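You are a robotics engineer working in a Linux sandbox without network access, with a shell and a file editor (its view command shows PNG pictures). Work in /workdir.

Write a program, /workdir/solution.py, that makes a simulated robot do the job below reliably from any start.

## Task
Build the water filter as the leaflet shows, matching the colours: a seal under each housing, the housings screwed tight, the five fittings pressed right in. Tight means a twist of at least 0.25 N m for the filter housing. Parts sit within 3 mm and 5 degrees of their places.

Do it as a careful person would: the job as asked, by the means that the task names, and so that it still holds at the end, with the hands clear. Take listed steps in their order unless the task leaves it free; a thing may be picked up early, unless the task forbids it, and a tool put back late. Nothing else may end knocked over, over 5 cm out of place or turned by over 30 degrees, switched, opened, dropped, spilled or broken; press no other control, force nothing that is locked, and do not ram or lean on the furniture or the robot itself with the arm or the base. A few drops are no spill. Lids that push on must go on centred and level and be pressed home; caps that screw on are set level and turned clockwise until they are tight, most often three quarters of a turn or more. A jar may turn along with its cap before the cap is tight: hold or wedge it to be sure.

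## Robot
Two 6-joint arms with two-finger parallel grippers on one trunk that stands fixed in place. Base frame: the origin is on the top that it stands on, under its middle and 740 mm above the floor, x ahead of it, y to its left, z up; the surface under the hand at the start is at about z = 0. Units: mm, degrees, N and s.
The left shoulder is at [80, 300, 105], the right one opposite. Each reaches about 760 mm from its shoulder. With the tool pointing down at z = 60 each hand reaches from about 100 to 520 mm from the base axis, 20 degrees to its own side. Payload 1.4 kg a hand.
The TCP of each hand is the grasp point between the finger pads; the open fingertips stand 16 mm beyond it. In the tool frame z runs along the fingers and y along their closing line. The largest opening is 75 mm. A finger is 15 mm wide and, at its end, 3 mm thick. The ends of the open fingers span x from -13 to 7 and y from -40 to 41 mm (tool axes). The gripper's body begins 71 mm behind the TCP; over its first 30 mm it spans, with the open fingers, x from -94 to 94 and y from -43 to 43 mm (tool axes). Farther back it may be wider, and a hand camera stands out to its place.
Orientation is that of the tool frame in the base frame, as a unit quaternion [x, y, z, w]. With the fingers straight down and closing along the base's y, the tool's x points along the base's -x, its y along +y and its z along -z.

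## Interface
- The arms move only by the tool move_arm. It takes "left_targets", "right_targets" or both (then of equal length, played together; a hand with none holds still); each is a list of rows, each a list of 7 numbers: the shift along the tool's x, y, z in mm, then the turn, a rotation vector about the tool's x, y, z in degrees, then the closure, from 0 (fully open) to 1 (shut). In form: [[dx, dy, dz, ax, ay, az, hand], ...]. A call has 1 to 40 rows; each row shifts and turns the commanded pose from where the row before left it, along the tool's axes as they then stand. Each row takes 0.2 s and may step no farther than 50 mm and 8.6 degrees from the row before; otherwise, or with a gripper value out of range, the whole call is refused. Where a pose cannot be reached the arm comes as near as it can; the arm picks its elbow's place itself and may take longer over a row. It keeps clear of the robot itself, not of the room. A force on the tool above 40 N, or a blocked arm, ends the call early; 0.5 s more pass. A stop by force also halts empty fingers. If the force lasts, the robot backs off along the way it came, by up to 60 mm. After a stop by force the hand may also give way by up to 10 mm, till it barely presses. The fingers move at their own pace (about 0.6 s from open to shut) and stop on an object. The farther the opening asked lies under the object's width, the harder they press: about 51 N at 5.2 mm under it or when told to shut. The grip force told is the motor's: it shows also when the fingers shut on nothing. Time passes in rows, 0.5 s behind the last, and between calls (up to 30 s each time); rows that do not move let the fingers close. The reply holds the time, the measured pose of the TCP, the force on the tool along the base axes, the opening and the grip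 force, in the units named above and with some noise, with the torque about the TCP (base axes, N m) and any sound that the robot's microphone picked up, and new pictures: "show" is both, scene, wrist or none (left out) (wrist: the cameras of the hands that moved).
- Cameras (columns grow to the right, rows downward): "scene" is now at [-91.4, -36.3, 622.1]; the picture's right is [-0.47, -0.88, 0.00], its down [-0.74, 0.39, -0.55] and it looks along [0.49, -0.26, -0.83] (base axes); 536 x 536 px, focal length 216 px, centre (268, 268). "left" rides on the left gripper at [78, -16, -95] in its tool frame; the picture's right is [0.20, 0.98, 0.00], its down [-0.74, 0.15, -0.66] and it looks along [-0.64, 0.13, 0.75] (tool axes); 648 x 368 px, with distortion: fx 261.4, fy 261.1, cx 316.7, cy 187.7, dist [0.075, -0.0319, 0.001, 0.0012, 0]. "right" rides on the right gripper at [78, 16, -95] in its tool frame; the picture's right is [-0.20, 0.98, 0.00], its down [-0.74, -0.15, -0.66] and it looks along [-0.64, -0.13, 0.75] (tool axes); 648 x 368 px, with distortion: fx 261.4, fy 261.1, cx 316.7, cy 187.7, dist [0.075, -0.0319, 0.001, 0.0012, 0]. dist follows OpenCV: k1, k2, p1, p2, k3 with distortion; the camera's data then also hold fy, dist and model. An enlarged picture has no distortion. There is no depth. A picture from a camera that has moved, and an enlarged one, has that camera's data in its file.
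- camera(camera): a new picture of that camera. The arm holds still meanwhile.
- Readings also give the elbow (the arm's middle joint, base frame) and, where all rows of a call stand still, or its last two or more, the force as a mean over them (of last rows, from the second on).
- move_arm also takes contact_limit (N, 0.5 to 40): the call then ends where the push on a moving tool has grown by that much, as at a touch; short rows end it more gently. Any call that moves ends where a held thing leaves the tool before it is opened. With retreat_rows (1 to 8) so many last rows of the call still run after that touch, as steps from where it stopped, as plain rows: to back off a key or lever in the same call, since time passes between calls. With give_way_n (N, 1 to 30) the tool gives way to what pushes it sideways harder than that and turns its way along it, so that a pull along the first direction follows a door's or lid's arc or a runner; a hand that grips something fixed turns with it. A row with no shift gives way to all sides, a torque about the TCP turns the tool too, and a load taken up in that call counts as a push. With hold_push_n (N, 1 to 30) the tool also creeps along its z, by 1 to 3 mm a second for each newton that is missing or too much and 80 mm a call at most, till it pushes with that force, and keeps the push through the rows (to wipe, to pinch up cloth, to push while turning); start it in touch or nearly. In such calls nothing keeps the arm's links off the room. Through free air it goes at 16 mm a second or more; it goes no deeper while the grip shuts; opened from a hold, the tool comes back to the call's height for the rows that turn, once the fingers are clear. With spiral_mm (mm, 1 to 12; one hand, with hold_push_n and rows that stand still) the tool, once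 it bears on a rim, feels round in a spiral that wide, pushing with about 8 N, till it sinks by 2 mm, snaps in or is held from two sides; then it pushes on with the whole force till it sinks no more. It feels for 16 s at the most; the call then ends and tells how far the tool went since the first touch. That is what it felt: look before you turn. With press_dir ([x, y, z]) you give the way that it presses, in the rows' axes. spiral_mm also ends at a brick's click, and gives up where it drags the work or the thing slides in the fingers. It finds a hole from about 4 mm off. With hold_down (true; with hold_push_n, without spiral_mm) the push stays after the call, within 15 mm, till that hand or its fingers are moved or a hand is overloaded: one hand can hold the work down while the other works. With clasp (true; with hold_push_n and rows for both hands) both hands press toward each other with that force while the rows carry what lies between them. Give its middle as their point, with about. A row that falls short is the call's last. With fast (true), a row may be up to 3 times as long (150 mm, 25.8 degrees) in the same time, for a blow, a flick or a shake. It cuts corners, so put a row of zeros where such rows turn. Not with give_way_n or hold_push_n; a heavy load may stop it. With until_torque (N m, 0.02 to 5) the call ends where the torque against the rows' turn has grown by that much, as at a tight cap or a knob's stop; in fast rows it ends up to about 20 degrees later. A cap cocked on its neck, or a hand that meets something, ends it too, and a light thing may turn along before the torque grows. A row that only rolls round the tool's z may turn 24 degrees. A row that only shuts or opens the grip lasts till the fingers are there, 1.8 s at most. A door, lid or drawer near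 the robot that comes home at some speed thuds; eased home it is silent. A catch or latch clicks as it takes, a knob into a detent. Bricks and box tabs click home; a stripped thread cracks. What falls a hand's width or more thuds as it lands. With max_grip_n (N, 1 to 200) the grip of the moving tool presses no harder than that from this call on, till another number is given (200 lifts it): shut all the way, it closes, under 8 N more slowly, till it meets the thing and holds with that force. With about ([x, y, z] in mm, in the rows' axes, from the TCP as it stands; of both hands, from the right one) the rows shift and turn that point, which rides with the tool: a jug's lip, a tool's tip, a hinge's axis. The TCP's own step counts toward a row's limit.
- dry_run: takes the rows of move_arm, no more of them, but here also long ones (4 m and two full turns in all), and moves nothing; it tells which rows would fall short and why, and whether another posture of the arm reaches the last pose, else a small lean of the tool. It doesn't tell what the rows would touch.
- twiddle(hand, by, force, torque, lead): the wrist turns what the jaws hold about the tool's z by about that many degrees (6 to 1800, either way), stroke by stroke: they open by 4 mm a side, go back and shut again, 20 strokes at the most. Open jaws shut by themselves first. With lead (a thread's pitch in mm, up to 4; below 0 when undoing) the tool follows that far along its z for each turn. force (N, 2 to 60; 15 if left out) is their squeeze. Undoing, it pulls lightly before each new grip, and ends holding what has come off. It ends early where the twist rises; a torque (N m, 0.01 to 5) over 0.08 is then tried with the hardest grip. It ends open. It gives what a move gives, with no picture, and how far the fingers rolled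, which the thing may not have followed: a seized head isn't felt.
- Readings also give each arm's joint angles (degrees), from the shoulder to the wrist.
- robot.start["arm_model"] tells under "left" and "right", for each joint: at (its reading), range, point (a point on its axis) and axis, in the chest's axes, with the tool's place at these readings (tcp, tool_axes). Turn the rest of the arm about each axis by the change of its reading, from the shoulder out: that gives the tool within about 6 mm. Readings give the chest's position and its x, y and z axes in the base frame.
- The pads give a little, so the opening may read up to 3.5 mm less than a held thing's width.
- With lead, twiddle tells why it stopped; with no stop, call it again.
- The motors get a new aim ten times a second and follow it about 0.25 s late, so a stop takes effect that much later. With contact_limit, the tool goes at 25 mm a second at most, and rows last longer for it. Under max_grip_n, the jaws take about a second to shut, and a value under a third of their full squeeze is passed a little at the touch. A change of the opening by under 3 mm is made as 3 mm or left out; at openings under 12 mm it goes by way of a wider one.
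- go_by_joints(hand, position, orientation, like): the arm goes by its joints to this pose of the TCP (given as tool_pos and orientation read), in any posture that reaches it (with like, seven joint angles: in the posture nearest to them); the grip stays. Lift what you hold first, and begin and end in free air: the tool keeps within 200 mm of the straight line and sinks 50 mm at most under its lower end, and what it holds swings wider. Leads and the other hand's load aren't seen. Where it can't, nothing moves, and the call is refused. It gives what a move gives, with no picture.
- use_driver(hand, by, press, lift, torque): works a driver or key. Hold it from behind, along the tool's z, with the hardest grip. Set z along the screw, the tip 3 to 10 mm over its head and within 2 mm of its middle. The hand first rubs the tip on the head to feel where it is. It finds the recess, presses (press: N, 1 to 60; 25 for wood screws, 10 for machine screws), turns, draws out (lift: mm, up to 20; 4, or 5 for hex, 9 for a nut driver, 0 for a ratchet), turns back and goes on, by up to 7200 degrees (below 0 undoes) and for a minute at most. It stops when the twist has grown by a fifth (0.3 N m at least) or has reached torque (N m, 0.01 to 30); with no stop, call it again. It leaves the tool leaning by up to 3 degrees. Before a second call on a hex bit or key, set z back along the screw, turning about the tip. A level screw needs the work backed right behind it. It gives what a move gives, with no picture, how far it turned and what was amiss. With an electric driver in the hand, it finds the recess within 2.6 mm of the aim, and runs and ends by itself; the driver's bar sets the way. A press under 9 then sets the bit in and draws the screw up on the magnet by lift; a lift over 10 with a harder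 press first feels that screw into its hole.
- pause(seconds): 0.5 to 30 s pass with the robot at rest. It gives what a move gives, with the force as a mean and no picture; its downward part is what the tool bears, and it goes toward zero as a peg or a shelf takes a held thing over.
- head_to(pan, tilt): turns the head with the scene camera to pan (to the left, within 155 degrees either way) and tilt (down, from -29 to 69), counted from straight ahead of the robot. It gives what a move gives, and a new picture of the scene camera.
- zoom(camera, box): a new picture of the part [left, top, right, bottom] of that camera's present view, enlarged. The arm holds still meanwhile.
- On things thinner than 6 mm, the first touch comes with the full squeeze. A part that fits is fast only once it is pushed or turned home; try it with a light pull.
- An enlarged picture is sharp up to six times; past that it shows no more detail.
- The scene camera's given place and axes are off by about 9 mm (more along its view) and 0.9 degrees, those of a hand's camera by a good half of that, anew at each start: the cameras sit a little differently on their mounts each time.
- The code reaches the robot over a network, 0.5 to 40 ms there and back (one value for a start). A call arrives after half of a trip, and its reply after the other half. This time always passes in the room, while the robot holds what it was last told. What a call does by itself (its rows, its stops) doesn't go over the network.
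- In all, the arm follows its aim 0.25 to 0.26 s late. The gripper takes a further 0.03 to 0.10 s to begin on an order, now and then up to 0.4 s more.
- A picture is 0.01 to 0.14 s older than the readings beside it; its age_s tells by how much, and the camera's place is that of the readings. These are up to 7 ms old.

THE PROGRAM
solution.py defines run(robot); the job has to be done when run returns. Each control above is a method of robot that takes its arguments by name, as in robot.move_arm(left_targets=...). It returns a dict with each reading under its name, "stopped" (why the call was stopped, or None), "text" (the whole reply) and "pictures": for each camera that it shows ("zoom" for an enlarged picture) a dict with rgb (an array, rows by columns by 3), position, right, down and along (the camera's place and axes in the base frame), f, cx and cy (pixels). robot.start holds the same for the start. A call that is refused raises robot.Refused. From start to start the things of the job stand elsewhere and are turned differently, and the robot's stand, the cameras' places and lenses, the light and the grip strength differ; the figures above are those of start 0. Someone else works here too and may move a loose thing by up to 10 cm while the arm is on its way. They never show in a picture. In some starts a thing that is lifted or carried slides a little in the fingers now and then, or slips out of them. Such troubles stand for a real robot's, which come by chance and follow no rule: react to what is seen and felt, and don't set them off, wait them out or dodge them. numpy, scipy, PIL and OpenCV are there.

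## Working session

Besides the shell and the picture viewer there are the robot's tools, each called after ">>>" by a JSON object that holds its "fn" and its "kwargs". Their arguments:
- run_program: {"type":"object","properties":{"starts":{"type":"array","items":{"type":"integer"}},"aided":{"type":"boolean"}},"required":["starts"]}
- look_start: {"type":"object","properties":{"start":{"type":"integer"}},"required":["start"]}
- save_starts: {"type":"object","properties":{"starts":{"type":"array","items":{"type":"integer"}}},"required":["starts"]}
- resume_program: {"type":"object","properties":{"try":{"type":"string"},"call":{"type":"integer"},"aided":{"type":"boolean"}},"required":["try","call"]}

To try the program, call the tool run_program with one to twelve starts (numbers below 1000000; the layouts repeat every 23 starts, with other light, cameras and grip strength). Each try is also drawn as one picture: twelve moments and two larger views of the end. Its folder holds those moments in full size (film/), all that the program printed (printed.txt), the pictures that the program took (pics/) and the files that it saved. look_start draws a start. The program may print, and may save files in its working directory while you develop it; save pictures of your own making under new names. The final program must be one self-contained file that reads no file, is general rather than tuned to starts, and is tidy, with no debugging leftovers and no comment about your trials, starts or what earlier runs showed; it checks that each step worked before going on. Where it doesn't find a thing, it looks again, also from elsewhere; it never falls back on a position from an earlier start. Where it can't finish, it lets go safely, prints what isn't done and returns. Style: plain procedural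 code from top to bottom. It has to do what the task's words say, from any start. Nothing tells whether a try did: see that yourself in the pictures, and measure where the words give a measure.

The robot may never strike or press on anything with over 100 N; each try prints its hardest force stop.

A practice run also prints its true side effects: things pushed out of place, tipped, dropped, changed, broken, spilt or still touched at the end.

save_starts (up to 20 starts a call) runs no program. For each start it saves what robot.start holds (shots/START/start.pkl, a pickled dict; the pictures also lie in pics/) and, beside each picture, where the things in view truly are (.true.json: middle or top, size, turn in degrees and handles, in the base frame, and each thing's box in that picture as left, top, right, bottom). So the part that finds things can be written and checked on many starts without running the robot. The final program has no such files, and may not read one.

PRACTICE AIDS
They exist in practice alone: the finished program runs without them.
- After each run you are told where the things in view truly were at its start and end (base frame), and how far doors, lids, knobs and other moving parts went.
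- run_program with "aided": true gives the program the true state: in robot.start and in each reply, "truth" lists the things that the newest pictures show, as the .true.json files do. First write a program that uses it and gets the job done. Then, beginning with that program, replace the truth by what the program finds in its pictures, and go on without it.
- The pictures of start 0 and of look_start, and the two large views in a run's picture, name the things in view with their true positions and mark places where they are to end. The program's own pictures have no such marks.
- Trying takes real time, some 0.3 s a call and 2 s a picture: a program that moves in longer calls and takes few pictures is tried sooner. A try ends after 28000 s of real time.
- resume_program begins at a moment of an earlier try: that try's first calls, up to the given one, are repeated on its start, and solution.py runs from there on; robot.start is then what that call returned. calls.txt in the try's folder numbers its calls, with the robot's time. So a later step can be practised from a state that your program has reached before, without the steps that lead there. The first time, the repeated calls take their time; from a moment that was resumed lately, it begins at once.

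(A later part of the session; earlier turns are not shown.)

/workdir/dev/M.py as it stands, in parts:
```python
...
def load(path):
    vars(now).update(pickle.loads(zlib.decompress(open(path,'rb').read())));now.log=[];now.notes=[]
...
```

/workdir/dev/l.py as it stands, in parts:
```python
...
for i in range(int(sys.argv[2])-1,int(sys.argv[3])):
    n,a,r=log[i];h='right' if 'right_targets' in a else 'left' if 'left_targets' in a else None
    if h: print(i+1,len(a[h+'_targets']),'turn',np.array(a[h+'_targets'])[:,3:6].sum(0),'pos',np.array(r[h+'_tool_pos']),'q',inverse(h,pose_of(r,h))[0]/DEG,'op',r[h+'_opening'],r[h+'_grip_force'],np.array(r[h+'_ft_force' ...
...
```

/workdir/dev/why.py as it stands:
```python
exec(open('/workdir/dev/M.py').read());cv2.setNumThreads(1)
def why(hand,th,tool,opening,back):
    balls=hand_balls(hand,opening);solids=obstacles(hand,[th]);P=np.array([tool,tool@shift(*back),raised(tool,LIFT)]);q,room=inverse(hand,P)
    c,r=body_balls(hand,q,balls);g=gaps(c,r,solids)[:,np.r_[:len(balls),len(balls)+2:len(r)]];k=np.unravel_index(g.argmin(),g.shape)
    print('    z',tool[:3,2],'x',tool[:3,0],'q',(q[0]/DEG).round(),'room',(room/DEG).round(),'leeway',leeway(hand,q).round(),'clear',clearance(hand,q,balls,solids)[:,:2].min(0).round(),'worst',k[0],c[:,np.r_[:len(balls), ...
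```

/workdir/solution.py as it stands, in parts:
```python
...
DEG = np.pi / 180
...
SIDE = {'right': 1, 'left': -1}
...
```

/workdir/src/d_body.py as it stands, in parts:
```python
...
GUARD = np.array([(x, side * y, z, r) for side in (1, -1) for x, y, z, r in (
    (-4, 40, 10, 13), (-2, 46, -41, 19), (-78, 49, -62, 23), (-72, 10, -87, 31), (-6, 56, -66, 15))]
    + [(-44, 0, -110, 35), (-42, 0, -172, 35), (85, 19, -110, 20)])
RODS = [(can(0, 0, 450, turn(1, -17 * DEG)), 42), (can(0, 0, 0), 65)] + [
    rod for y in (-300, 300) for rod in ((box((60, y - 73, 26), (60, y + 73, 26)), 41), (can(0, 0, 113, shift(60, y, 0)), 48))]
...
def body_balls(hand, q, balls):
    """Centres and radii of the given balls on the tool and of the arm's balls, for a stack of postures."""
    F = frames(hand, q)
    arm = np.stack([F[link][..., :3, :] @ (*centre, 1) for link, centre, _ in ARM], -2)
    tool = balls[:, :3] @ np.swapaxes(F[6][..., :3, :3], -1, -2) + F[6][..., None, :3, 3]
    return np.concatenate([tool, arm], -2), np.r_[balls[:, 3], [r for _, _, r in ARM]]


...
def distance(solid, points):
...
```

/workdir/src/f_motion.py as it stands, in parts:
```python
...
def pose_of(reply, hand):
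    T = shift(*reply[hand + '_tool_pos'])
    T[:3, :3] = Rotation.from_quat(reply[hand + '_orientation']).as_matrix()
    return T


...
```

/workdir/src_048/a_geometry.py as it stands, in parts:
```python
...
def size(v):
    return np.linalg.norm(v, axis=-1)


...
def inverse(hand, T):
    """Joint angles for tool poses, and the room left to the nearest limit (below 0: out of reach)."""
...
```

```bash
cd /workdir; cat src/b_shapes.py
```

```text
# ---------------------------------------------------------------- the things of the job

# Colours as log(R/G), log(B/G) and a range of log brightness, all counted from the table's.
TINTS = {'table': (0, 0, -.62, .6), 'white': (.17, -.15, -.3, 2), 'black': (.1, -.05, -4, -.7),
         'red': (.85, -.17, -2, 2), 'orange': (.68, -.74, -2, 2), 'yellow': (.24, -.86, -2, 2),
         'wood': (.39, -.49, -2, 2), 'green': (-.42, -.55, -2, 2), 'blue': (-.27, .36, -2, 2),
         'clear': (-.16, .17, -.5, 2)}
COLOURS = list(TINTS) + ['brass', 'grey', 'hole', 'dial', 'chrome']
CHROME = COLOURS.index('chrome')
LOOKS_LIKE = {'brass': dict(wood=1, yellow=1, orange=1), 'clear': dict(blue=1), 'blue': dict(clear=.4),
              'yellow': dict(wood=.5), 'orange': dict(wood=.5), 'grey': dict.fromkeys(TINTS, 1),
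              'hole': dict(wood=1, black=1), 'dial': dict(white=1, table=.6, clear=.6)}
MATCH = np.array([[LOOKS_LIKE.get(colour, {}).get(tint, tint == colour) for tint in TINTS] for colour in COLOURS], 'f')


def quads(rings, colour):
    faces = np.stack([rings[:-1, :-1], rings[:-1, 1:], rings[1:, 1:], rings[1:, :-1]], 2).reshape(-1, 4, 3)
    return faces, np.full(len(faces), COLOURS.index(colour))


def lathe(profile, colour, T=np.eye(4), sides=24):
    r, z = np.array(profile, float).T[..., None]
    a = np.linspace(0, 2 * np.pi, sides + 1)
    return quads(apply(T, np.stack([r * np.cos(a), r * np.sin(a), z + 0 * a], -1)), colour)


def block(low, high, colour):
    square = [(1, 0), (1, 1), (0, 1), (0, 0), (1, 0)]
    rings = np.array([[(.5, .5, 0)] * 5, [(*s, 0) for s in square], [(*s, 1) for s in square], [(.5, .5, 1)] * 5])
    return quads(low + rings * np.subtract(high, low), colour)


def slab(low, high, r, colour):
    """A block with its edges rounded to the radius r."""
    k = np.r_[:16, 0]
    a, (x0, y0, z0), (x1, y1, z1) = (k - k // 4) * np.pi / 6, np.add(low, r), np.subtract(high, r)
    corners = np.array([(x1, y1), (x0, y1), (x0, y0), (x1, y0)])[k // 4]
    rings = [np.c_[corners + r * np.cos(b) * np.c_[np.cos(a), np.sin(a)], 0 * a + z + r * np.sin(b)]
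             for z, first in ((z0, -90), (z1, 0)) for b in np.radians([first, first + 30, first + 60, first + 90])]
    return quads(np.array(rings + [rings[-1] * UP]), colour)


def tube(path, radius, colour):
    """A pipe along a path in the y-z plane."""
    steps = unit(np.diff(path, axis=0))
    side = np.cross(unit(np.r_[steps[:1], steps[1:] + steps[:-1], steps[-1:]]), [1, 0, 0])
    a = np.linspace(0, 2 * np.pi, 17)[:, None]
    rings = path[:, None] + radius * (np.cos(a) * [1, 0, 0] + np.sin(a) * side[:, None])
    return quads(np.r_[0 * rings[:1] + path[0], rings, 0 * rings[:1] + path[-1]], colour)


def mesh(*pieces):
    """Faces with their normals and colours, and the edges between them."""
    faces, colour = (np.concatenate(x) for x in zip(*pieces))
    area = np.cross(faces[:, 2] - faces[:, 0], faces[:, 3] - faces[:, 1]) / 2
    normal = unit(area)
    corners, waiting, shared = np.round(faces * 50 + .123).astype(int), {}, []
    for face in range(len(faces)):
        for k in range(4):
            a, b = corners[face, k].tobytes(), corners[face, (k + 1) % 4].tobytes()
            if a != b and (b, a) in waiting:
                shared.append((face, k, waiting.pop((b, a))))
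            else:
                waiting[a, b] = face
    one, k, other = np.array(shared).T
    return dict(faces=faces, normal=normal, area=size(area), colour=colour, rough=.3, enough=.5, one=one, other=other,
                start=faces[one, k], end=faces[one, (k + 1) % 4],
                crease=((normal[one] * normal[other]).sum(1) < .65) & (colour[one] != CHROME) | (colour[one] != colour[other]))


def can(radius, z0, z1, T=np.eye(4)):
    """A cylinder as an obstacle: its pose and half sizes."""
    return T @ shift(0, 0, (z0 + z1) / 2), np.array([radius, (z1 - z0) / 2])


def box(low, high):
    return shift(*np.add(low, high) / 2), np.subtract(high, low) / 2


def stem(radius):
    return [(0, 0), (radius - .8, 0), (radius, .8), (radius, 15)]


def across(width, heights, depths, spins=(0,), aside=0, spare=15, leans=(*range(-120, 121, 10), -45, 45), cost=0):
    """Grips across a thing's axis, which lies that deep beyond the TCP: tool pose, width, opening and cost."""
    return [(turn(2, spin * DEG) @ shift(0, aside, height) @ turn(1, (180 + lean) * DEG) @ shift(0, 0, -depth),
             width, min(width + spare, 75), cost + .06 * depth)
            for spin in spins for height in heights for depth in depths for lean in leans]


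def lying(m, angles):
    """The poses in which a shape touches the table, for pairs of tilt and spin in degrees."""
    tilt, spin = np.radians(angles).reshape(-1, 2).T
    poses = turn(1, tilt) @ turn(2, spin)
    return raised(poses, -(poses[:, 2, :3] @ m['corners'].T).min(1))


def shape(pieces, solids, keys, anchor, least, grain, rests, grips=(), is_round=True):
    """A kind of thing. Its z axis points up when it is mounted, from its lowest point.

    It is sought as a patch of a key colour, of at least that area, round its anchor, in steps of grain.
    rests are the ways it can lie, as (tilt, spin) in degrees; it is laid down in one of the first two.
    Where it leans on something, it is sought in the poses of leans.
    """
    m = mesh(*pieces)
    points = np.concatenate([m['start'] + k / 6 * (m['end'] - m['start']) for k in range(7)])
    m.update(solids=solids, keys=[COLOURS.index(key) for key in keys.split()], anchor=np.array(anchor, float),
             least=least, grain=grain, grips=grips, round=is_round, centre=np.array([0, 0, points[:, 2].max() / 2]),
             reach=size(np.ptp(points, axis=0)) / 2, dots=points[np.unique(points // 12, axis=0, return_index=True)[1]],
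             fine=points[np.unique(points // (1.7 if points.max() < 50 else 4), axis=0, return_index=True)[1]],
             corners=np.unique(m['start'].round(2), axis=0))
    leans = ([(tilt, 0) for tilt in range(20, 180, 23)] if is_round else
             [(tilt + more, spin + twisted) for tilt, spin in rests for more, twisted in ((-25, 0), (25, 0), (0, -45), (0, 45))])
    m.update(rests=lying(m, rests), leans=lying(m, leans))
    return m


def cartridge(colour):
    profile = [(5.6, 0), (18.1, 0), (18.1, 8), (17.6, 8.1), (17.6, 86.9), (18.1, 87), (18.1, 95), (5.6, 95), (5.6, 0)]
    return shape([lathe(profile, colour, sides=32)], [can(18, 0, 95)], colour, (0, 0, 60), 600, 5, [(0, 0), (90, 0)],
                 across(36, (50,), (0,), spare=20) + across(36, (66, 82), (0,), spare=20, cost=.3))


NECKS = {colour: shift(87 * (k - 1), 30.5, 0) for k, colour in enumerate(['yellow', 'black', 'orange'])}
SOCKETS = {name: (shift(54 * (k - 2), -45.45, 0), colour, bore) for k, (name, colour, bore) in enumerate(
    [('elbow', 'blue', 5.05), ('gauge', 'black', 4.65), ('bung', 'red', 6.), ('knob', 'green', 3.75), ('spout', 'grey', 6.9)])}
DECK, NECK_TOP, SPIGOT_TOP, SOCKET_TOP, RACK_TOP = 30., 44.8, 53., 47.8, 23.
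RACK_HOLES = [(-84.3, -30.2, 7.), (-30, 25, 4.), (15, -30, 4.7), (50, 25, 6.3), (95, -30, 5.3)]
NOZZLE = shift(0, 0, 31) @ turn(0, 90 * DEG)
BEND = np.linspace(0, np.pi / 2, 7)
SWAN = np.r_[[(0, 0, 40.5)], np.c_[0 * BEND, 26.2 * np.cos(BEND) - 26.2, 105.1 + 26.2 * np.sin(BEND)],
             np.c_[0 * BEND, -45.3 - 14.6 * np.sin(BEND), 116.7 + 14.6 * np.cos(BEND)], [(0, -59.9, 101.3)]]

SHAPES = {
    'base': shape(
        [lathe([(19.5, DECK), (22.7, DECK), (22.7, NECK_TOP), (19.5, NECK_TOP), (19.5, DECK)], colour, T, 32)
         for colour, T in NECKS.items()]
        + [lathe([(4.95, DECK), (4.95, 50), (3, SPIGOT_TOP), (0, SPIGOT_TOP)], colour, T, 16) for colour, T in NECKS.items()]
        + [lathe([(11.45, DECK), (11.45, SOCKET_TOP), (bore, SOCKET_TOP), (bore, DECK)], colour, T)
           for T, colour, bore in SOCKETS.values()],
        [box((-135, -68, 0), (135, 68, DECK))] + [can(22.7, 0, NECK_TOP, T) for T in NECKS.values()]
        + [can(5, 0, SPIGOT_TOP, T) for T in NECKS.values()] + [can(11.5, 0, SOCKET_TOP, T) for T, _, _ in SOCKETS.values()],
        'red', (0, -45.45, 42), 150, 3.5, [], is_round=False),
    'rack': shape(
        [block((-112, -48, .3), (112, 48, RACK_TOP), 'wood')]
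        + [lathe([(r + more, 0), (r * more, 0)], colour, shift(x, y, RACK_TOP), 16)
           for x, y, r in RACK_HOLES[1:] for more, colour in ((1, 'wood'), (0, 'hole'))],
        [box((-112, -48, 0), (112, 48, RACK_TOP))], 'wood', (0, 0, RACK_TOP), 7000, 11, [(0, 0)], is_round=False),
    'board': shape([block((-120, -32, 0), (120, 32, 5), 'wood')],
                   [box((-120, -33, 0), (120, 33, 5))] + [can(26, 0, 16, shift(x, 0, 0)) for x in (-87, 0, 87)],
                   'wood', (0, 0, 5), 3000, 11, [(0, 0)], is_round=False),
    'seal': shape(
        [lathe([(26.3 + 2.5 * np.sin(a), 2.5 - 2.6 * np.cos(a)) for a in np.arange(.5, 9) * np.pi / 4], 'red', sides=32)], [can(29, 0, 5)],
        'red', (0, 0, 5), 150, 2.2, [(0, 0)],
        [grip for lean in range(-30, 31, 10) for aside in (26, -26) for grip in across(
            4.7, (2 + abs(lean) / 8.5,), (16,), aside=aside, spare=13, leans=(lean,), cost=abs(lean) / 2.5 - 1)]),
    'yellow': cartridge('yellow'), 'black': cartridge('black'), 'orange': cartridge('orange'),
    'housing': shape(
        [lathe([(24.1, 14), (24.1, 0), (28.4, 0), (28.4, 14), (27.8, 14.1)], 'blue', sides=32),
         lathe([(27.8, 14.1), (27.8, 92)], 'clear', sides=32),
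         lathe([(27.8, 92), (27.8, 103), (24.7, 106), (0, 106)], 'blue', sides=32),
         lathe([(0, 92), (24.1, 92), (24.1, 14)], 'clear', sides=32)],
        [can(28.3, 0, 106)], 'blue', (0, 0, 99), 350, 6, [(0, 0), (90, 0), (180, 0)],
        across(56, (50, 70), (0,), spare=19) + across(56, (36, 90), (0,), spare=19, cost=.5)),
    'elbow': shape(
        [lathe(stem(4.75) + [(8.9, 15), (8.9, 36.6), (5.9, 41), (0, 41)], 'blue'),
         lathe([(6.3, 0), (6.3, 23.2), (5.4, 24.2), (0, 24.2)], 'blue', NOZZLE)],
        [can(4.75, 0, 15), can(9, 15, 41), can(6.3, 0, 24.2, NOZZLE)], 'blue', (0, 0, 29), 120, 2.5, [(90, 0), (90, 180)],
        across(33, (31,), (6, 10, 12.5), (0,), -7.6) + across(33, (31,), (6, 10, 12.5), (180,), 7.6)
        + across(18, (28,), (2, 8), (90, 270)), False),
    'gauge': shape(
        [lathe(stem(4.25) + [(6, 15), (6, 21)], 'brass'), lathe([(6, 21), (17, 21), (17, 37), (15.3, 37)], 'black', sides=32),
         lathe([(15.3, 37), (0, 37)], 'dial', sides=32)],
        [can(5, 0, 21), can(17, 21, 37)], 'black white', (0, 0, 27), 100, 2.5, [(0, 0), (90, 0), (58, 0), (180, 0)],
        across(34, (29, 32), (3, 8, 11))),
    'bung': shape(
        [lathe(stem(5.45) + [(10, 15), (10, 29.5), (7.5, 32), (0, 32)], 'red')],
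        [can(5.5, 0, 15), can(10.3, 15, 32)], 'red', (0, 0, 22), 100, 2.5, [(90, 0), (0, 0), (72, 0), (180, 0)],
        across(20.5, (22, 25), (6, 10, 12.5))),
    'knob': shape(
        [lathe(stem(3.3), 'brass'), lathe([(3.3, 15), (8.9, 15), (8.9, 21), (0, 21)], 'green'),
         lathe([(0, 21), (15, 21), (15, 34.3), (12.1, 38), (0, 38)], 'green', sides=6)],
        [can(3.3, 0, 15), can(9, 15, 21), can(15, 21, 38)], 'green', (0, 0, 29), 150, 3,
        [(90, 30), (60, 0), (90, 0), (60, 30), (180, 0)],
        across(28, (28,), (3, 7, 11))),
    'spout': shape(
        [lathe(stem(6.5) + [(10, 15), (10, 36), (6.3, 40.5), (0, 40.5)], 'chrome'), tube(SWAN, 4.7, 'chrome')],
        [can(6.5, 0, 15), can(10, 15, 40), can(5, 34, 115), box((-5, -65, 118), (5, -5, 136)), can(5, 101, 125, shift(0, -60, 0))],
        'chrome', (0, 0, 25), 500, 4, [(93, 0), (93, 180)],
        across(20, (29,), (8,), range(0, 360, 15), spare=22, leans=range(-90, 91, 10))
        + across(20, (27,), (11, 13), (0, 180), spare=22, leans=range(-80, 81, 10), cost=1)
        + [grip for height in (56, 72) for grip in across(9.4, (height,), (3,), range(0, 360, 15), 0, 26, range(-90, 91, 15), height / 6 - 9)]
        + across(9.4, (56, 72, 88), (11.5,), (0, 180), 0, 20, (*range(-90, -49, 10), *range(50, 91, 10)), 3)
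        + across(9.4, (85, 100), (3,), (90, 270), 0, 26, range(-90, 91, 10), 8), False),
}
SHAPES['base'].update(rests=np.eye(4)[None], enough=.18)
WHOLE_BASE = dict(SHAPES['base'], **mesh(slab((-135, -67.7, 5.5), (135, 68.4, DECK + .3), 4.2, 'grey'),
                                         (SHAPES['base']['faces'], SHAPES['base']['colour'])))
WHOLE_BASE['enough'] = .25
SHAPES['housing']['rough'] = .5
SHAPES['seal']['leans'] = SHAPES['seal']['leans'][:4]
SHAPES['spout']['centre'] = np.array([0, 0, 25.])
```

```bash
cd /workdir; cat > /tmp/t1.py <<'E'
exec(open('/workdir/dev/why.py').read())
for run in ('049_start33','049_start56','049_start79','049_start54'):
    d=glob.glob('/workdir/runs/'+run+'*')[0];log,notes=pickle.load(open(d+'/log.pkl','rb'))
    out=[]
    for f in [x for x in notes if x[0]=='fit' and x[2]=='elbow']:
        l=[x for x in notes if x[0]=='look' and x[2]==f[1]][0]
        if l[6] is None:
            T=l[3]@f[3]
            if T[2,3]<20: out.append('%d:%.1f'%(f[1],np.degrees(np.arcsin(-T[2,1]))))
    print(run,' '.join(out))
E
python /tmp/t1.py; cat src/a_geometry.py | sed -n 1,160p
```

```text
049_start33 194:-3.6 205:-5.6 210:-5.2 222:0.5 228:-5.1 231:-6.1 235:-7.3 247:-1.5 252:-6.0 255:-6.1 269:-0.9 274:-7.7 280:-8.2 292:-2.9 297:-7.0 300:-6.4 311:-3.7 316:-7.2 320:-6.6 332:-2.5 338:-7.2 341:-6.2 353:-4.5 358:-7.2 361:-6.7 372:-2.1 377:-7.4 390:-7.4 401:-2.1 406:-6.4 409:-6.9 420:-4.5 425:-7.4 430:-6.0 442:-2.9 446:-6.1 449:-7.6 452:-6.1 463:-3.5 468:-7.1 475:-6.1 486:-2.8 490:-7.4 495:-5.7 506:-3.9
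049_start56 181:-1.2 183:-1.4 197:-5.0 201:-5.7 204:-5.1 216:-1.1 221:-6.6 228:-5.8 240:-3.3 244:-7.0 249:-7.1 261:-2.1 265:-7.1 273:-6.4 286:-2.6 291:-6.5 294:-6.3 305:-4.0 310:-5.8 313:-7.0 326:-3.6 331:-7.6 334:-6.7 345:-3.8 350:-7.0 353:-6.9 365:-4.6 370:-7.5 373:-8.5 386:-4.1 391:-7.7 396:-6.5 408:-3.0 412:-7.5 419:-6.1 431:-4.1 437:-7.5 444:-8.3 456:-3.7 460:-6.4 467:-7.1 478:-2.4 482:-7.1 487:-6.6 499:-2.5
049_start79 145:-0.3 147:-0.1 160:-2.6 164:-5.1 175:-3.2 180:-5.9 183:-6.0 195:-2.2 202:-5.0 205:-5.8 208:-5.2 219:-2.8 224:-6.1 227:-5.4 239:-3.9 244:-7.7 249:-5.9 260:-2.9 264:-7.7 269:-6.7 280:-3.0 284:-7.5 290:-6.3 301:-3.9 305:-7.5 311:-6.6 322:-2.7 328:-7.8 334:-6.6 345:-2.1 350:-7.5 355:-6.2 366:-2.5 370:-7.8 374:-7.2 388:-2.6 393:-8.3 396:-8.2 408:-1.8 413:-7.2 426:-7.7 440:-3.3 445:-7.6 448:-7.3 461:-2.6
049_start54 182:-0.5 194:-1.1 201:-2.2 204:-4.8 209:-3.7 222:-2.4 227:-5.5 238:-5.8 243:-6.1 254:-2.1 258:-4.3 269:-1.4 276:-2.0
"""Builds the water filter: seals, cartridges, housings and fittings, in the leaflet's order.

Units are mm, rad and N. A pose is a 4x4 matrix; most helpers also take stacks of them.
"""
from types import SimpleNamespace

import cv2
import numpy as np
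from scipy.optimize import least_squares
from scipy.sparse.csgraph import dijkstra
from scipy.spatial.transform import Rotation

DEG = np.pi / 180
UP = np.array([0., 0., 1.])
RNG = np.random.default_rng(0)
now = SimpleNamespace()  # the robot, its arms and what is known of the table


def require(condition, complaint):
    """Breaks off the present attempt unless the condition holds."""
    if not condition:
        raise RuntimeError(complaint)


def attempt(step, *args):
    """Carries out a step and tells whether it went through."""
    try:
        step(*args)
    except (RuntimeError, now.robot.Refused) as setback:
        print('Setback:', setback)
        print('   at', len(now.log), [f.name for f in traceback.extract_tb(setback.__traceback__)][1:-1])  #dbg
        return False
    return True


# ---------------------------------------------------------------- poses

def unit(v):
    return v / np.maximum(np.linalg.norm(v, axis=-1, keepdims=True), 1e-12)


def size(v):
    return np.linalg.norm(v, axis=-1)


def wrap(angle):
    return (angle + np.pi) % (2 * np.pi) - np.pi


def shift(x, y, z):
    x, y, z = np.broadcast_arrays(x, y, z)
    T = np.zeros(x.shape + (4, 4)) + np.eye(4)
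    T[..., 0, 3], T[..., 1, 3], T[..., 2, 3] = x, y, z
    return T


def turn(axis, angle):
    angle = np.asarray(angle, float)
    i, j = (axis + 1) % 3, (axis + 2) % 3
    T = np.zeros(angle.shape + (4, 4)) + np.eye(4)
    T[..., i, i] = T[..., j, j] = np.cos(angle)
    T[..., j, i] = np.sin(angle)
    T[..., i, j] = -T[..., j, i]
    return T


def inv(T):
    S = np.zeros_like(T) + np.eye(4)
    S[..., :3, :3] = np.swapaxes(T[..., :3, :3], -1, -2)
    S[..., :3, 3:] = -S[..., :3, :3] @ T[..., :3, 3:]
    return S


def apply(T, points):
    return np.asarray(points, float) @ T[:3, :3].T + T[:3, 3]


def twist(v):
    """The pose made of a shift v[:3] and a rotation vector v[3:]."""
    v = np.array(v, float)
    T = shift(v[..., 0], v[..., 1], v[..., 2])
    T[..., :3, :3] = Rotation.from_rotvec(v[..., 3:].reshape(-1, 3)).as_matrix().reshape(v.shape[:-1] + (3, 3))
    return T


def untwist(T):
    w = Rotation.from_matrix(T[..., :3, :3].reshape(-1, 3, 3)).as_rotvec().reshape(T.shape[:-2] + (3,))
    return np.concatenate([T[..., :3, 3], w], -1)


def levelled(T):
    """The nearest pose that stands flat on the table."""
    return shift(T[0, 3], T[1, 3], 0) @ turn(2, np.arctan2(T[1, 0], T[0, 0]))


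def raised(T, height):
    return shift(0, 0, height) @ T


# ---------------------------------------------------------------- the arms

SIDE = {'right': 1, 'left': -1}
AXES = [2, 1, 1, 1, 2, 0]
LINKS = [shift(0, 0, 0), shift(20, 0, 105), shift(0, 0, 264), shift(245, 0, 60), shift(74, 0, 0), shift(0, 0, 0)]
TOOL = shift(166.3, 0, -44) @ turn(1, 90 * DEG)
LOW = np.radians([-140, -88, -88, -88, -88, -118])
HIGH = np.radians([140, 118, 85, 88, 88, 118])
MASSES = [(1, 1.5, (0, 0, 130)), (2, 1., (120, 0, 50)), (3, .45, (50, 0, 30)), (4, .4, (20, 0, 0)), (5, .7, (80, 0, -20))]
PARK = np.radians([0, -30, -20, 50, 0, 0])


def frames(hand, q):
    """The frames of the six joints and of the tool."""
    T, out = shift(60, -300 * SIDE[hand], 0), []
    for i in range(6):
        T = T @ LINKS[i] @ turn(AXES[i], q[..., i])
        out.append(T)
    return out + [T @ TOOL]


def forward(hand, q):
    return frames(hand, q)[6]


def inverse(hand, T):
    """Joint angles for tool poses, and the room left to the nearest limit (below 0: out of reach)."""
    x, y, z = T[..., :3, 0], T[..., :3, 1], T[..., :3, 2]
    wrist = T[..., :3, 3] - 166.3 * z - 44 * x - [60, -300 * SIDE[hand], 105]
    q1 = np.arctan2(wrist[..., 1], wrist[..., 0])
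    c, s = np.cos(q1), np.sin(q1)
    q5 = np.arcsin(np.clip(z[..., 1] * c - z[..., 0] * s, -1, 1))
    pitch = np.arctan2(-z[..., 2], z[..., 0] * c + z[..., 1] * s)
    radius = size(wrist[..., :2])
    out, high = radius - 20 - 74 * np.cos(pitch), wrist[..., 2] + 74 * np.sin(pitch)
    span, fore = np.hypot(out, high), np.hypot(245, 60)
    at_shoulder = (264 ** 2 + span ** 2 - fore ** 2) / (2 * 264 * span)
    at_elbow = (264 ** 2 + fore ** 2 - span ** 2) / (2 * 264 * fore)
    q2 = np.arctan2(out, high) - np.arccos(np.clip(at_shoulder, -1, 1))
    q3 = np.pi / 2 - np.arccos(np.clip(at_elbow, -1, 1)) + np.arctan2(60, 245)
    top = np.stack([np.sin(pitch) * c, np.sin(pitch) * s, np.cos(pitch)], -1)
    q6 = np.arctan2((y * top).sum(-1), -(x * top).sum(-1))
    q = np.stack([q1, q2, q3, wrap(pitch - q2 - q3), q5, q6], -1)
    room = np.minimum(np.minimum(q - LOW, HIGH - q).min(-1), (radius - 50) / 300)
    return q, np.where(abs(at_shoulder) > 1, -1, np.minimum(room, 78 * DEG - abs(q5)))


def jacobian(hand, q, point):
    """How a point on the tool (m) and the tool's turn (rad) follow each joint; a row for each joint."""
    F = frames(hand, q)
    axes = np.stack([F[i][..., :3, AXES[i]] for i in range(6)], -2)
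    arms = np.stack([point - F[i][..., :3, 3] for i in range(6)], -2)
    return np.concatenate([np.cross(axes, arms) / 1000, axes], -1)


def gravity_load(hand, q):
    """The torque of the arm's own weight on each joint, in N m."""
    F, load = frames(hand, q), np.zeros(q.shape)
    for link, mass, centre in MASSES:
        load[..., :link + 1] -= 9.81 * mass * jacobian(hand, q, F[link][..., :3, :] @ (*centre, 1))[..., :link + 1, 2]
    return load
```

```bash
cd /workdir; sed -n '/done bung/,/done gauge/p' runs/049_start70/trace.txt | cut -c1-260 | head -90
```

```text
== 128 done bung cpu 75 t 334
PLAN 129 gauge 69.0 right [ 141.7 -360.2   18.4] relay odd [-0.2 -0.1 -1. ] [ 9.7  0.9 29.2] [  0   0 -40]
  seen 134 gauge 0.88 0.85 [ 144.3 -363.6   17.5] [ 2.6 -3.4 -0.9] [-0. -0.  1.] -1.0
  at 137 [  4.9   0.  -13.3] [0.5 3.9 2.7]
Something is in the way to the gauge
  grip 137 45.2 33.358303 [  4.9   0.  -13.3] [0.5 3.9 2.7]
Setback: the fingers missed the gauge
   at 139 ['complete', 'mount', 'bring', 'fetch', 'pick']
PLAN 141 gauge 53.7 right [ 144.3 -363.6   18.5] relay odd [-0.2 -0.  -1. ] [10.3  0.3 38.6] [  0   0 -40]
  drift 143 [ 0.2 -0.4 -3.   2.7 -0.3  0.1]
  seen 146 gauge 0.88 0.83 [ 144.4 -363.    17.5] [ 0.2  0.6 -1. ] [-0. -0.  1.] -1.0
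PLAN 147 gauge 70.9 right [ 144.4 -363.    18.5] relay odd [-0.3 -0.1 -1. ] [15.7  3.1 21.1] [  0   0 -40]
  seen 149 gauge 0.87 0.84 [ 144.5 -364.    18.2] [ 0.1 -1.1 -0.3] [ 0. -0.  1.] -0.3
PLAN 150 gauge 52.1 right [ 144.5 -364.    18.5] relay odd [-0.2 -0.  -1. ] [10.9  2.  40.1] [  0   0 -40]
  seen 152 gauge 0.86 0.83 [ 144.6 -363.6   18.1] [ 0.1  0.4 -0.4] [ 0. -0.  1.] -0.4
PLAN 153 gauge 48.3 right [ 144.6 -363.6   18.5] relay odd [-0.2 -0.  -1. ] [ 7.3 -1.  46.2] [  0   0 -40]
  seen 157 gauge 0.84 0.84 [ 144.1 -363.    17.4] [-0.5  0.6 -1.1] [-0. -0.  1.] -1.1
PLAN 158 gauge 53.1 right [ 144.1 -363.    18.5] relay odd [-0.2 -0.  -1. ] [12.3  2.9 44.7] [  0   0 -40]
  seen 160 gauge 0.87 0.84 [ 144.4 -364.    17.9] [ 0.3 -1.1 -0.6] [-0. -0.  1.] -0.6
STOP 163 0, 0.0, 146.8, 63.2, 96.5, 25.5]
right_elbow: [-61.9, -212.8, 307.1]
right hand out of reach, approached as far as the arm can: row 1 (row 1: the arm would meet the robot's body; short by 3.0 mm and 1.0 degrees)
right joints allow a turn about the to [0.9 3.4 2.9] [-36.1 -39.4  57.9  59.9  -8.2  24.3] [-0.7  0.7  1.  -3.4 -1.6 -1.2]
Setback: the right arm could not reach a place
   at 164 ['complete', 'mount', 'bring', 'fetch', 'pick', 'drive', 'send']
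PLAN 166 gauge 70.3 right [ 144.4 -364.    18.5] relay odd [-0.2 -0.  -1. ] [11.6 -0.2 41.2] [  0   0 -40]
  seen 169 gauge 0.90 0.84 [ 144.3 -362.8   17.4] [-0.2  1.2 -1.1] [-0. -0.  1.] -1.1
PLAN 170 gauge 60.5 right [ 144.3 -362.8   18.5] relay odd [-0.3 -0.  -1. ] [15.4 -1.2 43. ] [  0   0 -40]
  seen 174 gauge 0.88 0.84 [ 144.1 -363.3   17.4] [-0.2 -0.5 -1.1] [-0. -0.  1.] -1.1
PLAN 175 gauge 59.3 right [ 144.1 -363.3   18.5] relay odd [-0.2 -0.  -1. ] [ 8.3  0.2 40.9] [  0   0 -40]
  seen 177 gauge 0.91 0.83 [ 144.3 -363.1   17.5] [ 0.2  0.3 -1. ] [-0. -0.  1.] -1.0
STOP 180 3, 0.0, 147.7, 61.7, 95.4, 25.4]
right_elbow: [-55.9, -215.9, 312.1]
right hand out of reach, approached as far as the arm can: row 1 (row 1: the arm would meet the robot's body; short by 4.0 mm and 1.0 degrees)
right joints allow a turn about the to [0.2 4.1 2.2] [-36.5 -37.8  58.5  59.5  -6.4  24.4] [-0.5  0.4  0.9 -2.2 -1.  -0.9]
Setback: the right arm could not reach a place
   at 181 ['complete', 'mount', 'bring', 'fetch', 'pick', 'drive', 'send']
PLAN 183 gauge 66.0 right [ 144.3 -363.1   18.5] relay odd [-0.2 -0.  -1. ] [ 9.4 -0.  40.9] [  0   0 -40]
  seen 186 gauge 0.89 0.83 [ 144.1 -362.9   17.6] [-0.1  0.1 -0.9] [-0. -0.  1.] -0.9
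PLAN 187 gauge 72.7 right [ 144.1 -362.9   18.5] relay odd [-0.3 -0.  -1. ] [14.7 -0.2 32.8] [  0   0 -40]
  seen 191 gauge 0.87 0.82 [ 144.5 -364.    17.6] [ 0.4 -1.1 -0.9] [-0. -0.  1.] -0.9
PLAN 192 gauge 61.0 right [ 144.5 -364.    18.5] relay odd [-0.2 -0.  -1. ] [ 8.2 -0.8 43.5] [  0   0 -40]
  seen 196 gauge 0.86 0.85 [ 144.3 -363.9   16.7] [-0.2  0.2 -1.8] [-0. -0.  1.] -1.8
PLAN 197 gauge 61.4 right [ 144.3 -363.9   18.5] relay odd [-0.2 -0.  -1. ] [11.  -0.8 42.4] [  0   0 -40]
  seen 199 gauge 0.86 0.83 [ 144.8 -363.6   18.2] [ 0.4  0.3 -0.3] [ 0. -0.  1.] -0.3
PLAN 200 gauge 61.4 right [ 144.8 -363.6   18.5] relay odd [-0.2 -0.  -1. ] [ 6.7 -1.  44.1] [  0   0 -40]
  seen 204 gauge 0.82 0.81 [ 144.1 -362.5   18.3] [-0.7  1.1 -0.2] [-0. -0.  1.] -0.2
PLAN 205 gauge 71.7 right [ 144.1 -362.5   18.5] relay odd [-0.2 -0.  -1. ] [10.5  1.4 29.8] [  0   0 -40]
  seen 207 gauge 0.87 0.83 [ 144.3 -363.9   17.1] [ 0.2 -1.5 -1.4] [-0. -0.  1.] -1.4
Setback: the gauge does not keep still
   at 207 ['complete', 'mount', 'bring', 'fetch']
PLAN 209 gauge 68.9 right [ 144.3 -363.9   18.5] relay odd [-0.2 -0.  -1. ] [ 8.3 -0.5 40.6] [  0   0 -40]
  seen 212 gauge 0.86 0.81 [ 143.7 -362.8   18.2] [-0.6  1.1 -0.3] [-0. -0.  1.] -0.3
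PLAN 213 gauge 101.1 left [ 143.7 -362.8   18.5] relay odd [-0.1 -0.9 -0.3] [-13.7  22.4  30.6] [  0   0 -40]
  seen 217 gauge 0.77 0.86 [ 144.3 -369.5   20.5] [ 0.7 -6.7  2. ] [ 0. -0.  1.] 2.0
PLAN 218 gauge 70.8 right [ 144.3 -369.5   18.5] relay odd [-0.3 -0.1 -1. ] [13.3  3.1 35.8] [  0   0 -40]
  seen 222 gauge 0.86 0.82 [ 144.  -363.4   17.5] [-0.3  6.1 -1. ] [-0. -0.  1.] -1.0
PLAN 223 gauge 67.2 right [ 144.  -363.4   18.5] relay odd [-0.2 -0.  -1. ] [10.5  1.1 43.9] [  0   0 -40]
  seen 227 gauge 0.84 0.81 [ 144.1 -363.3   17.5] [ 0.1  0.  -1. ] [-0. -0.  1.] -1.0
PLAN 228 gauge 74.5 right [ 144.1 -363.3   18.5] relay odd [-0.2  0.  -1. ] [ 8.6 -4.  42.3] [  0   0 -40]
  seen 230 gauge 0.90 0.83 [ 144.  -362.4   18.3] [-0.1  0.9 -0.2] [-0. -0.  1.] -0.2
STOP 233 5, 0.0, 147.7, 61.8, 93.0, 22.9]
right_elbow: [-58.0, -209.9, 308.9]
right hand out of reach, approached as far as the arm can: row 1 (row 1: the arm would meet the robot's body; short by 4.0 mm and 1.0 degrees)
right joints allow a turn about the to [-0.8  1.6  2.5] [-38.3 -39.2  58.5  59.3  -4.   21.6] [-0.8  0.3  0.8 -2.4 -1.  -1.3]
Setback: the right arm could not reach a place
   at 234 ['complete', 'mount', 'bring', 'fetch', 'pick', 'drive', 'send']
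Not done gauge
```

```bash
cd /workdir; sed -n '/done bung/,/done gauge/p' runs/049_start24/trace.txt | cut -c1-220 | head -50; sed -n '/done bung/,/done gauge/p' runs/049_start47/trace.txt | cut -c1-220 | head -24
```

```text
== 118 done bung cpu 138 t 392
PLAN 119 gauge 44.4 right [ 363.7 -127.9   13.1] relay odd [-0.1  1.   0.1] [ 18.  -27.3  19.4] [  0   0 -40]
  seen 123 gauge 0.38 0.86 [ 344.2 -199.6   48.1] [-19.5 -71.7  35. ] [ 0.1 -0.8  0.6] 2.9
  drift 124 [-1.6  0.  -1.   0.7  1.1  0.3]
  seen 128 gauge 0.46 0.90 [272.4 -28.9  55.4] [-91.3  98.9  42.3] [ 0.4  0.6 -0.7] 0.0
PLAN 129 gauge 32.8 right [272.4 -28.9  55.4] relay odd [-0.8 -0.   0.6] [-1.9  0.3  5.6] [  0   0 -40]
  seen 133 gauge 0.35 0.86 [320.  -95.7  40. ] [ 47.6 -66.8 -15.4] [-0.6  0.6  0.5] -0.0
  seen 135 gauge -0.08 0.02 [274.5 -22.9  55.2] [ 2.1  6.1 -0.1] [ 0.4  0.6 -0.7] -0.2
  search 146 right ['gauge'] [238.4 -20.2   8.4] 72 of 541
  found 148 gauge 0.66 [ 142.4 -362.6   18.4] [-0.  0.  1.]
PLAN 148 gauge 64.6 right [ 142.4 -362.6   18.4] relay odd [-0.2 -0.  -1. ] [10.5 -2.5 40.4] [  0   0 -40]
  seen 151 gauge 0.86 0.83 [ 145.8 -364.2   18.3] [ 3.3 -1.6 -0.1] [-0.  0.  1.] -0.2
  at 153 [ 5.4  0.4 -7.5] [1.5 4.7 1.6]
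Something is in the way to the gauge
  grip 153 47.7 33.143036 [ 5.4  0.4 -7.5] [1.5 4.7 1.6]
Setback: the fingers missed the gauge
   at 155 ['complete', 'mount', 'bring', 'fetch', 'pick']
PLAN 157 gauge 66.1 right [ 145.8 -364.2   18.5] relay odd [-0.2 -0.1 -1. ] [11.2  2.6 25.9] [  0   0 -40]
  seen 160 gauge 0.81 0.81 [ 145.2 -365.5   17.7] [-0.6 -1.4 -0.8] [-0.  0.  1.] -0.8
PLAN 161 gauge 65.1 right [ 145.2 -365.5   18.5] relay odd [-0.2 -0.  -1. ] [ 8.2 -1.4 36.8] [  0   0 -40]
  drift 164 [ 1.3  0.1 -1.   1.3 -0.5  1.2]
  seen 167 gauge 0.86 0.84 [ 145.1 -364.4   17.7] [-0.1  1.1 -0.8] [0. 0. 1.] -0.8
PLAN 168 gauge 64.5 right [ 145.1 -364.4   18.5] relay odd [-0.2 -0.1 -1. ] [10.8  2.5 26.9] [  0   0 -40]
  seen 172 gauge 0.86 0.82 [ 145.4 -365.6   17.9] [ 0.3 -1.2 -0.6] [0. 0. 1.] -0.6
STOP 175 9, 0.0, 149.4, 59.7, 99.6, 30.6]
right_elbow: [-55.9, -224.1, 315.9]
right hand out of reach, approached as far as the arm can: row 1 (row 1: the arm would meet the robot's body; short by 4.0 mm and 1.0 degrees)
right joints allow a turn about the to [1.1 4.  2.1] [-34.6 -35.9  61.5  55.1 -10.9  29. ] [-1.4  1.   2.1 -4.6 -1.3 -1.7]
Setback: the right arm could not reach a place
   at 176 ['complete', 'mount', 'bring', 'fetch', 'pick', 'drive', 'send']
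PLAN 178 gauge 56.8 right [ 145.4 -365.6   18.5] relay odd [-0.2 -0.  -1. ] [10.7  0.1 44.6] [  0   0 -40]
  seen 180 gauge 0.83 0.83 [ 144.8 -363.7   18.4] [-0.5  1.9 -0.1] [0. 0. 1.] -0.1
PLAN 181 gauge 70.5 right [ 144.8 -363.7   18.5] relay odd [-0.2  0.  -1. ] [ 5.8 -3.2 42.6] [  0   0 -40]
  seen 185 gauge 0.84 0.83 [ 145.2 -364.3   17.5] [ 0.4 -0.6 -1. ] [0. 0. 1.] -1.0
PLAN 186 gauge 69.9 right [ 145.2 -364.3   18.5] relay odd [-0.2 -0.  -1. ] [11.7 -1.1 34.6] [  0   0 -40]
  seen 190 gauge 0.84 0.82 [ 145.3 -364.6   18.9] [ 0.  -0.2  0.4] [0. 0. 1.] 0.4
PLAN 191 gauge 63.4 right [ 145.3 -364.6   18.5] relay odd [-0.2 -0.1 -1. ] [11.7  0.3 33.3] [  0   0 -40]
  seen 195 gauge 0.83 0.81 [ 145.4 -365.1   18.4] [ 0.2 -0.5 -0.1] [-0.  0.  1.] -0.1
STOP 197  0.0, 146.9, 62.1, 98.1, 26.5]
right_elbow: [-63.1, -220.0, 310.0]
right hand out of reach, approached as far as the arm can: row 11 (row 11: the arm would meet the robot's body; short by 3.0 mm and 0.0 degrees)
right joints allow a turn about the to [0.  1.6 2.9] [-34.3 -38.4  60.2  57.2  -7.7  25.2] [-1.   0.8  3.3 -4.9  0.5 -1.3]
Setback: the right arm could not reach a place
   at 198 ['complete', 'mount', 'bring', 'fetch', 'pick', 'drive', 'send']
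PLAN 200 gauge 64.1 right [ 145.4 -365.1   18.5] relay odd [-0.2 -0.1 -1. ] [10.2  2.1 44. ] [  0   0 -40]
  seen 202 gauge 0.82 0.80 [ 145.6 -364.7   18.2] [ 0.2  0.4 -0.3] [-0.  0.  1.] -0.3
STOP 205  0.0, 146.7, 62.9, 97.6, 24.8]
right_elbow: [-63.0, -217.0, 308.1]
right hand out of reach, approached as far as the arm can: row 12 (row 12: the arm would meet the robot's body; short by 3.0 mm and 0.0 degrees)
right joints allow a turn about the to [-0.2 -0.4  0.8] [-34.2 -38.9  58.   60.5  -7.1  24.1] [-0.3  0.7  1.4 -2.4  0.4 -0.6]
== 113 done bung cpu 102 t 348
PLAN 114 gauge 61.0 right [ 142.9 -366.2   18.5] relay odd [-0.3 -0.1 -1. ] [14.1  4.  25.2] [  0   0 -40]
  seen 117 gauge 0.92 0.85 [ 144.8 -364.2   18. ] [ 2.   2.  -0.5] [-0.  0.  1.] -0.5
PLAN 118 gauge 52.5 right [ 144.8 -364.2   18.5] relay odd [-0.2 -0.  -1. ] [ 6.7 -1.  41.6] [  0   0 -40]
  seen 122 gauge 0.95 0.85 [ 144.6 -363.8   17.7] [-0.2  0.4 -0.8] [0. 0. 1.] -0.8
PLAN 123 gauge 50.6 right [ 144.6 -363.8   18.5] relay odd [-0.2 -0.1 -1. ] [10.4  1.8 33.8] [  0   0 -40]
  seen 127 gauge 0.94 0.85 [ 144.6 -363.7   18.5] [ 0.   0.1 -0. ] [0. 0. 1.] -0.0
PLAN 128 gauge 43.1 right [ 144.6 -363.7   18.5] relay odd [-0.2 -0.  -1. ] [ 7.6 -0.7 46.6] [  0   0 -40]
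  seen 132 gauge 0.94 0.84 [ 145.2 -363.8   17.8] [ 0.6 -0.1 -0.7] [-0.  0.  1.] -0.7
PLAN 133 gauge 46.8 right [ 145.2 -363.8   18.5] relay odd [-0.2 -0.  -1. ] [ 8.2 -0.2 43.1] [  0   0 -40]
  seen 135 gauge 0.95 0.86 [ 144.2 -364.1   17.4] [-1.  -0.3 -1.1] [0. 0. 1.] -1.1
  at 139 [ 4.8  0.3 -1.5] [0.8 3.6 3.2]
  grip 140 33.1 33.293728 [ 4.   0.7 -0.8] [-1.4  0.4  3.4]
  held 142 0.75 [-0.3  1.3 -0.6] 1.5 33.1
  LAY 142 9.7 [ 170.2 -166.     0. ] [0. 0. 1.]
  drift 143 [-1.2 -0.6 -0.3  0.1  1.4 -1.4]
  held 146 0.72 [0.  0.2 0.1] 0.4 33.1
  seen 150 gauge 0.91 0.85 [ 168.1 -167.9   18. ] [-2.  -1.8 -0.5] [-0.  0.  1.] -0.5
PLAN 151 gauge 0.8 left [ 168.1 -167.9   18.5]   [-0.2  0.  -1. ] [ 5.6  0.  34.5] [  0   0 -33]
  seen 155 gauge 0.89 0.84 [ 167.  -168.4   19.2] [-1.1 -0.5  0.7] [0. 0. 1.] 0.7
  at 159 [-1.3  0.7 -2.2] [ 0.  -0.9  1.3]
  grip 160 32.8 34 [-1.4  0.6 -2.1] [-0.9  4.9  0.9]
  held 162 0.67 [-0.2  1.  -0.1] 0.9 32.8
SEAT 162 gauge 0.4 330
```

```bash
cd /workdir; cat > /tmp/t2.py <<'E'
exec(open('/workdir/dev/why.py').read())
def parts(hand,q):
    centres, radii = body_balls(hand, q, GUARD * [1, SIDE[hand], 1, 1])
    own, upper = slice(len(GUARD)), slice(len(GUARD), len(GUARD) + 5)
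    apart = size(centres[own, None, :] - centres[None, upper, :]) - radii[own, None] - radii[upper]
    gap = np.array([distance(rod, centres) - radius for rod, radius in RODS]) - radii
    gap[:,upper]=99
    return 'arm %.1f %s rod %.1f %s'%(apart.min(),np.unravel_index(apart.argmin(),apart.shape),gap.min(),np.unravel_index(gap.argmin(),gap.shape))
for run,ns in (('049_start70',(135,136,137,161,162,163,178,179,180,231,232,233)),('049_start24',(152,153,173,174,175,196,197,203,204,205)),('049_start47',(136,137,138,139,140,141))):
    d=glob.glob('/workdir/runs/'+run+'*')[0];log,notes=pickle.load(open(d+'/log.pkl','rb'))
    for n in ns:
        l=log[n-1];q=inverse('right',pose_of(l[2],'right'))[0]
        print(run,n,l[0],len(l[1].get('right_targets',[])),(q/DEG).round(1),str(parts('right',q)).replace('np.int64',''),l[2]['right_ft_force'],'OUT' if 'out of reach' in l[2]['text'] else '')
print(log[138][2]['text'])
E
python /tmp/t2.py
```

```text
049_start70 135 move_arm 9 [-33.9 -37.7  52.8  67.   -7.4  27.5] arm 6.7 ((6), (0)) rod 9.0 ((2), (5)) [-0.3, 2.9, 2.8] 
049_start70 136 move_arm 12 [-33.5 -38.7  53.3  66.1  -7.5  27.5] arm 7.5 ((6), (0)) rod 10.3 ((2), (5)) [-0.1, 1.1, 1.4] 
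049_start70 137 move_arm 14 [-34.5 -37.2  57.3  62.   -6.6  26.8] arm 9.3 ((6), (0)) rod 2.1 ((2), (5)) [0.5, 3.9, 2.7] 
049_start70 161 move_arm 9 [-32.9 -41.   50.7  70.   -8.   27.8] arm 5.1 ((6), (0)) rod 15.5 ((2), (5)) [0.8, 1.3, 1.3] 
049_start70 162 move_arm 14 [-35.5 -40.   56.9  63.3  -6.5  25.5] arm 7.3 ((6), (0)) rod 1.8 ((2), (5)) [0.6, 3.5, 3.4] 
049_start70 163 move_arm 4 [-35.5 -40.   56.9  63.2  -6.5  25.5] arm 7.3 ((6), (0)) rod 1.8 ((2), (5)) [0.9, 3.4, 2.9] OUT
049_start70 178 move_arm 10 [-34.3 -39.6  51.2  69.2  -6.1  26.6] arm 4.3 ((6), (0)) rod 13.0 ((2), (5)) [0.7, 2.1, 0.5] 
049_start70 179 move_arm 14 [-35.9 -38.4  57.6  61.7  -5.5  25.4] arm 8.4 ((12), (0)) rod 2.4 ((2), (5)) [0.2, 1.3, 1.2] 
049_start70 180 move_arm 3 [-36.  -38.3  57.6  61.7  -5.4  25.3] arm 8.4 ((12), (0)) rod 2.3 ((2), (5)) [0.2, 4.1, 2.2] OUT
049_start70 231 move_arm 10 [-36.2 -40.9  51.   69.6  -3.6  24.4] arm 3.0 ((6), (0)) rod 14.7 ((2), (5)) [-0.3, 0.8, 1.5] 
049_start70 232 move_arm 14 [-37.4 -39.5  57.7  61.7  -3.   22.9] arm 7.6 ((12), (0)) rod 3.4 ((3), (12)) [-0.4, 2.0, 2.4] 
049_start70 233 move_arm 3 [-37.4 -39.5  57.7  61.7  -3.   22.9] arm 7.6 ((12), (0)) rod 3.3 ((3), (12)) [-0.8, 1.6, 2.5] OUT
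049_start24 152 move_arm 10 [-34.3 -39.6  51.5  68.2  -5.5  24.5] arm 7.6 ((6), (0)) rod 15.3 ((2), (5)) [0.2, 1.3, 1.0] 
049_start24 153 move_arm 14 [-35.4 -38.6  56.7  62.6  -4.3  23.1] arm 8.1 ((12), (0)) rod 4.1 ((3), (12)) [1.5, 4.7, 1.6] 
049_start24 173 move_arm 9 [-30.3 -38.6  54.2  66.  -10.9  33.6] arm 4.2 ((6), (0)) rod 7.2 ((2), (5)) [0.1, 1.6, 1.2] 
049_start24 174 move_arm 14 [-33.2 -36.9  59.4  59.7  -9.6  30.7] arm 9.3 ((12), (0)) rod -0.9 ((2), (5)) [0.4, 3.9, 2.2] 
049_start24 175 move_arm 4 [-33.2 -36.9  59.4  59.7  -9.6  30.7] arm 9.3 ((12), (0)) rod -0.9 ((2), (5)) [1.1, 4.0, 2.1] OUT
049_start24 196 move_arm 9 [-31.9 -40.3  53.1  67.1  -8.3  27.6] arm 6.0 ((6), (0)) rod 11.3 ((2), (5)) [0.4, 0.0, 0.6] 
049_start24 197 move_arm 14 [-33.2 -39.2  56.9  62.1  -8.2  26.4] arm 7.5 ((12), (0)) rod 5.5 ((3), (12)) [0.0, 1.6, 2.9] OUT
049_start24 203 move_arm 9 [-31.9 -40.5  51.1  69.8  -7.8  26.5] arm 5.3 ((6), (0)) rod 14.3 ((2), (5)) [0.2, 0.4, 0.7] 
049_start24 204 move_arm 12 [-31.  -39.7  50.3  69.8  -8.3  27.5] arm 7.6 ((6), (0)) rod 18.2 ((2), (5)) [0.4, 0.2, 0.9] 
049_start24 205 move_arm 14 [-33.9 -39.6  56.7  62.9  -7.5  24.7] arm 6.2 ((12), (0)) rod 2.9 ((3), (12)) [-0.2, -0.4, 0.8] OUT
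049_start47 136 move_arm 10 [-35.2 -39.2  50.9  69.1  -5.7  27.1] arm 5.2 ((6), (0)) rod 14.5 ((2), (5)) [0.4, 1.2, 1.4] 
049_start47 137 move_arm 12 [-34.7 -40.2  51.   69.6  -6.   27.5] arm 3.2 ((6), (0)) rod 13.5 ((2), (5)) [0.5, 1.9, 1.0] 
049_start47 138 move_arm 14 [-36.4 -38.4  57.3  62.4  -5.1  25.8] arm 7.2 ((6), (0)) rod 1.1 ((2), (5)) [0.0, 2.2, 1.7] 
049_start47 139 move_arm 4 [-37.3 -38.9  57.6  62.3  -4.2  25. ] arm 7.1 ((6), (0)) rod 1.0 ((2), (5)) [0.8, 3.6, 3.2] 
049_start47 140 move_arm 1 [-37.  -38.9  57.7  61.9  -4.5  25.2] arm 8.0 ((6), (0)) rod 1.8 ((2), (5)) [-1.4, 0.4, 3.4] 
049_start47 141 move_arm 7 [-37.6 -38.9  52.4  67.   -4.5  24.2] arm 7.2 ((6), (0)) rod 10.4 ((2), (5)) [-1.3, 0.6, -2.4] 
time_s: 538.0
left_tool_pos: [296.0, 302.0, 520.7]
left_orientation: [-0.027, 0.697, -0.013, 0.716]
left_ft_force: [0.7, 0.0, 0.4]
left_mean force: [0.37, -0.11, 0.53]
left_wrist_torque: [-0.04, 0.03, 0.04]
left_opening: 30.8
left_grip_force: 0.2
left_joint angles: [-0.7, -30.9, 0.0, 70.6, 48.8, 90.6, 3.2]
left_elbow: [-56.1, 299.0, 331.9]
right_tool_pos: [146.5, -358.0, 44.2]
right_orientation: [0.518, 0.851, -0.045, 0.074]
right_ft_force: [0.8, 3.6, 3.2]
right_mean force: [0.71, 4.36, 3.4]
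right_wrist_torque: [-0.45, 0.11, -0.01]
right_opening: 45.2
right_grip_force: 0.0
right_joint angles: [-37.4, -38.9, 0.0, 147.6, 62.2, 94.2, 25.0]
right_elbow: [-55.9, -211.9, 311.2]
right joints allow a turn about the tool's z of: [10.0, 0.0]
chest position: [-0.0, -0.0, 105.0]
chest axes: [[1.0, 0.0, 0.0], [0.0, 1.0, 0.0], [0.0, 0.0, 1.0]]
head pan, tilt: [-15.0, 56.1]
```

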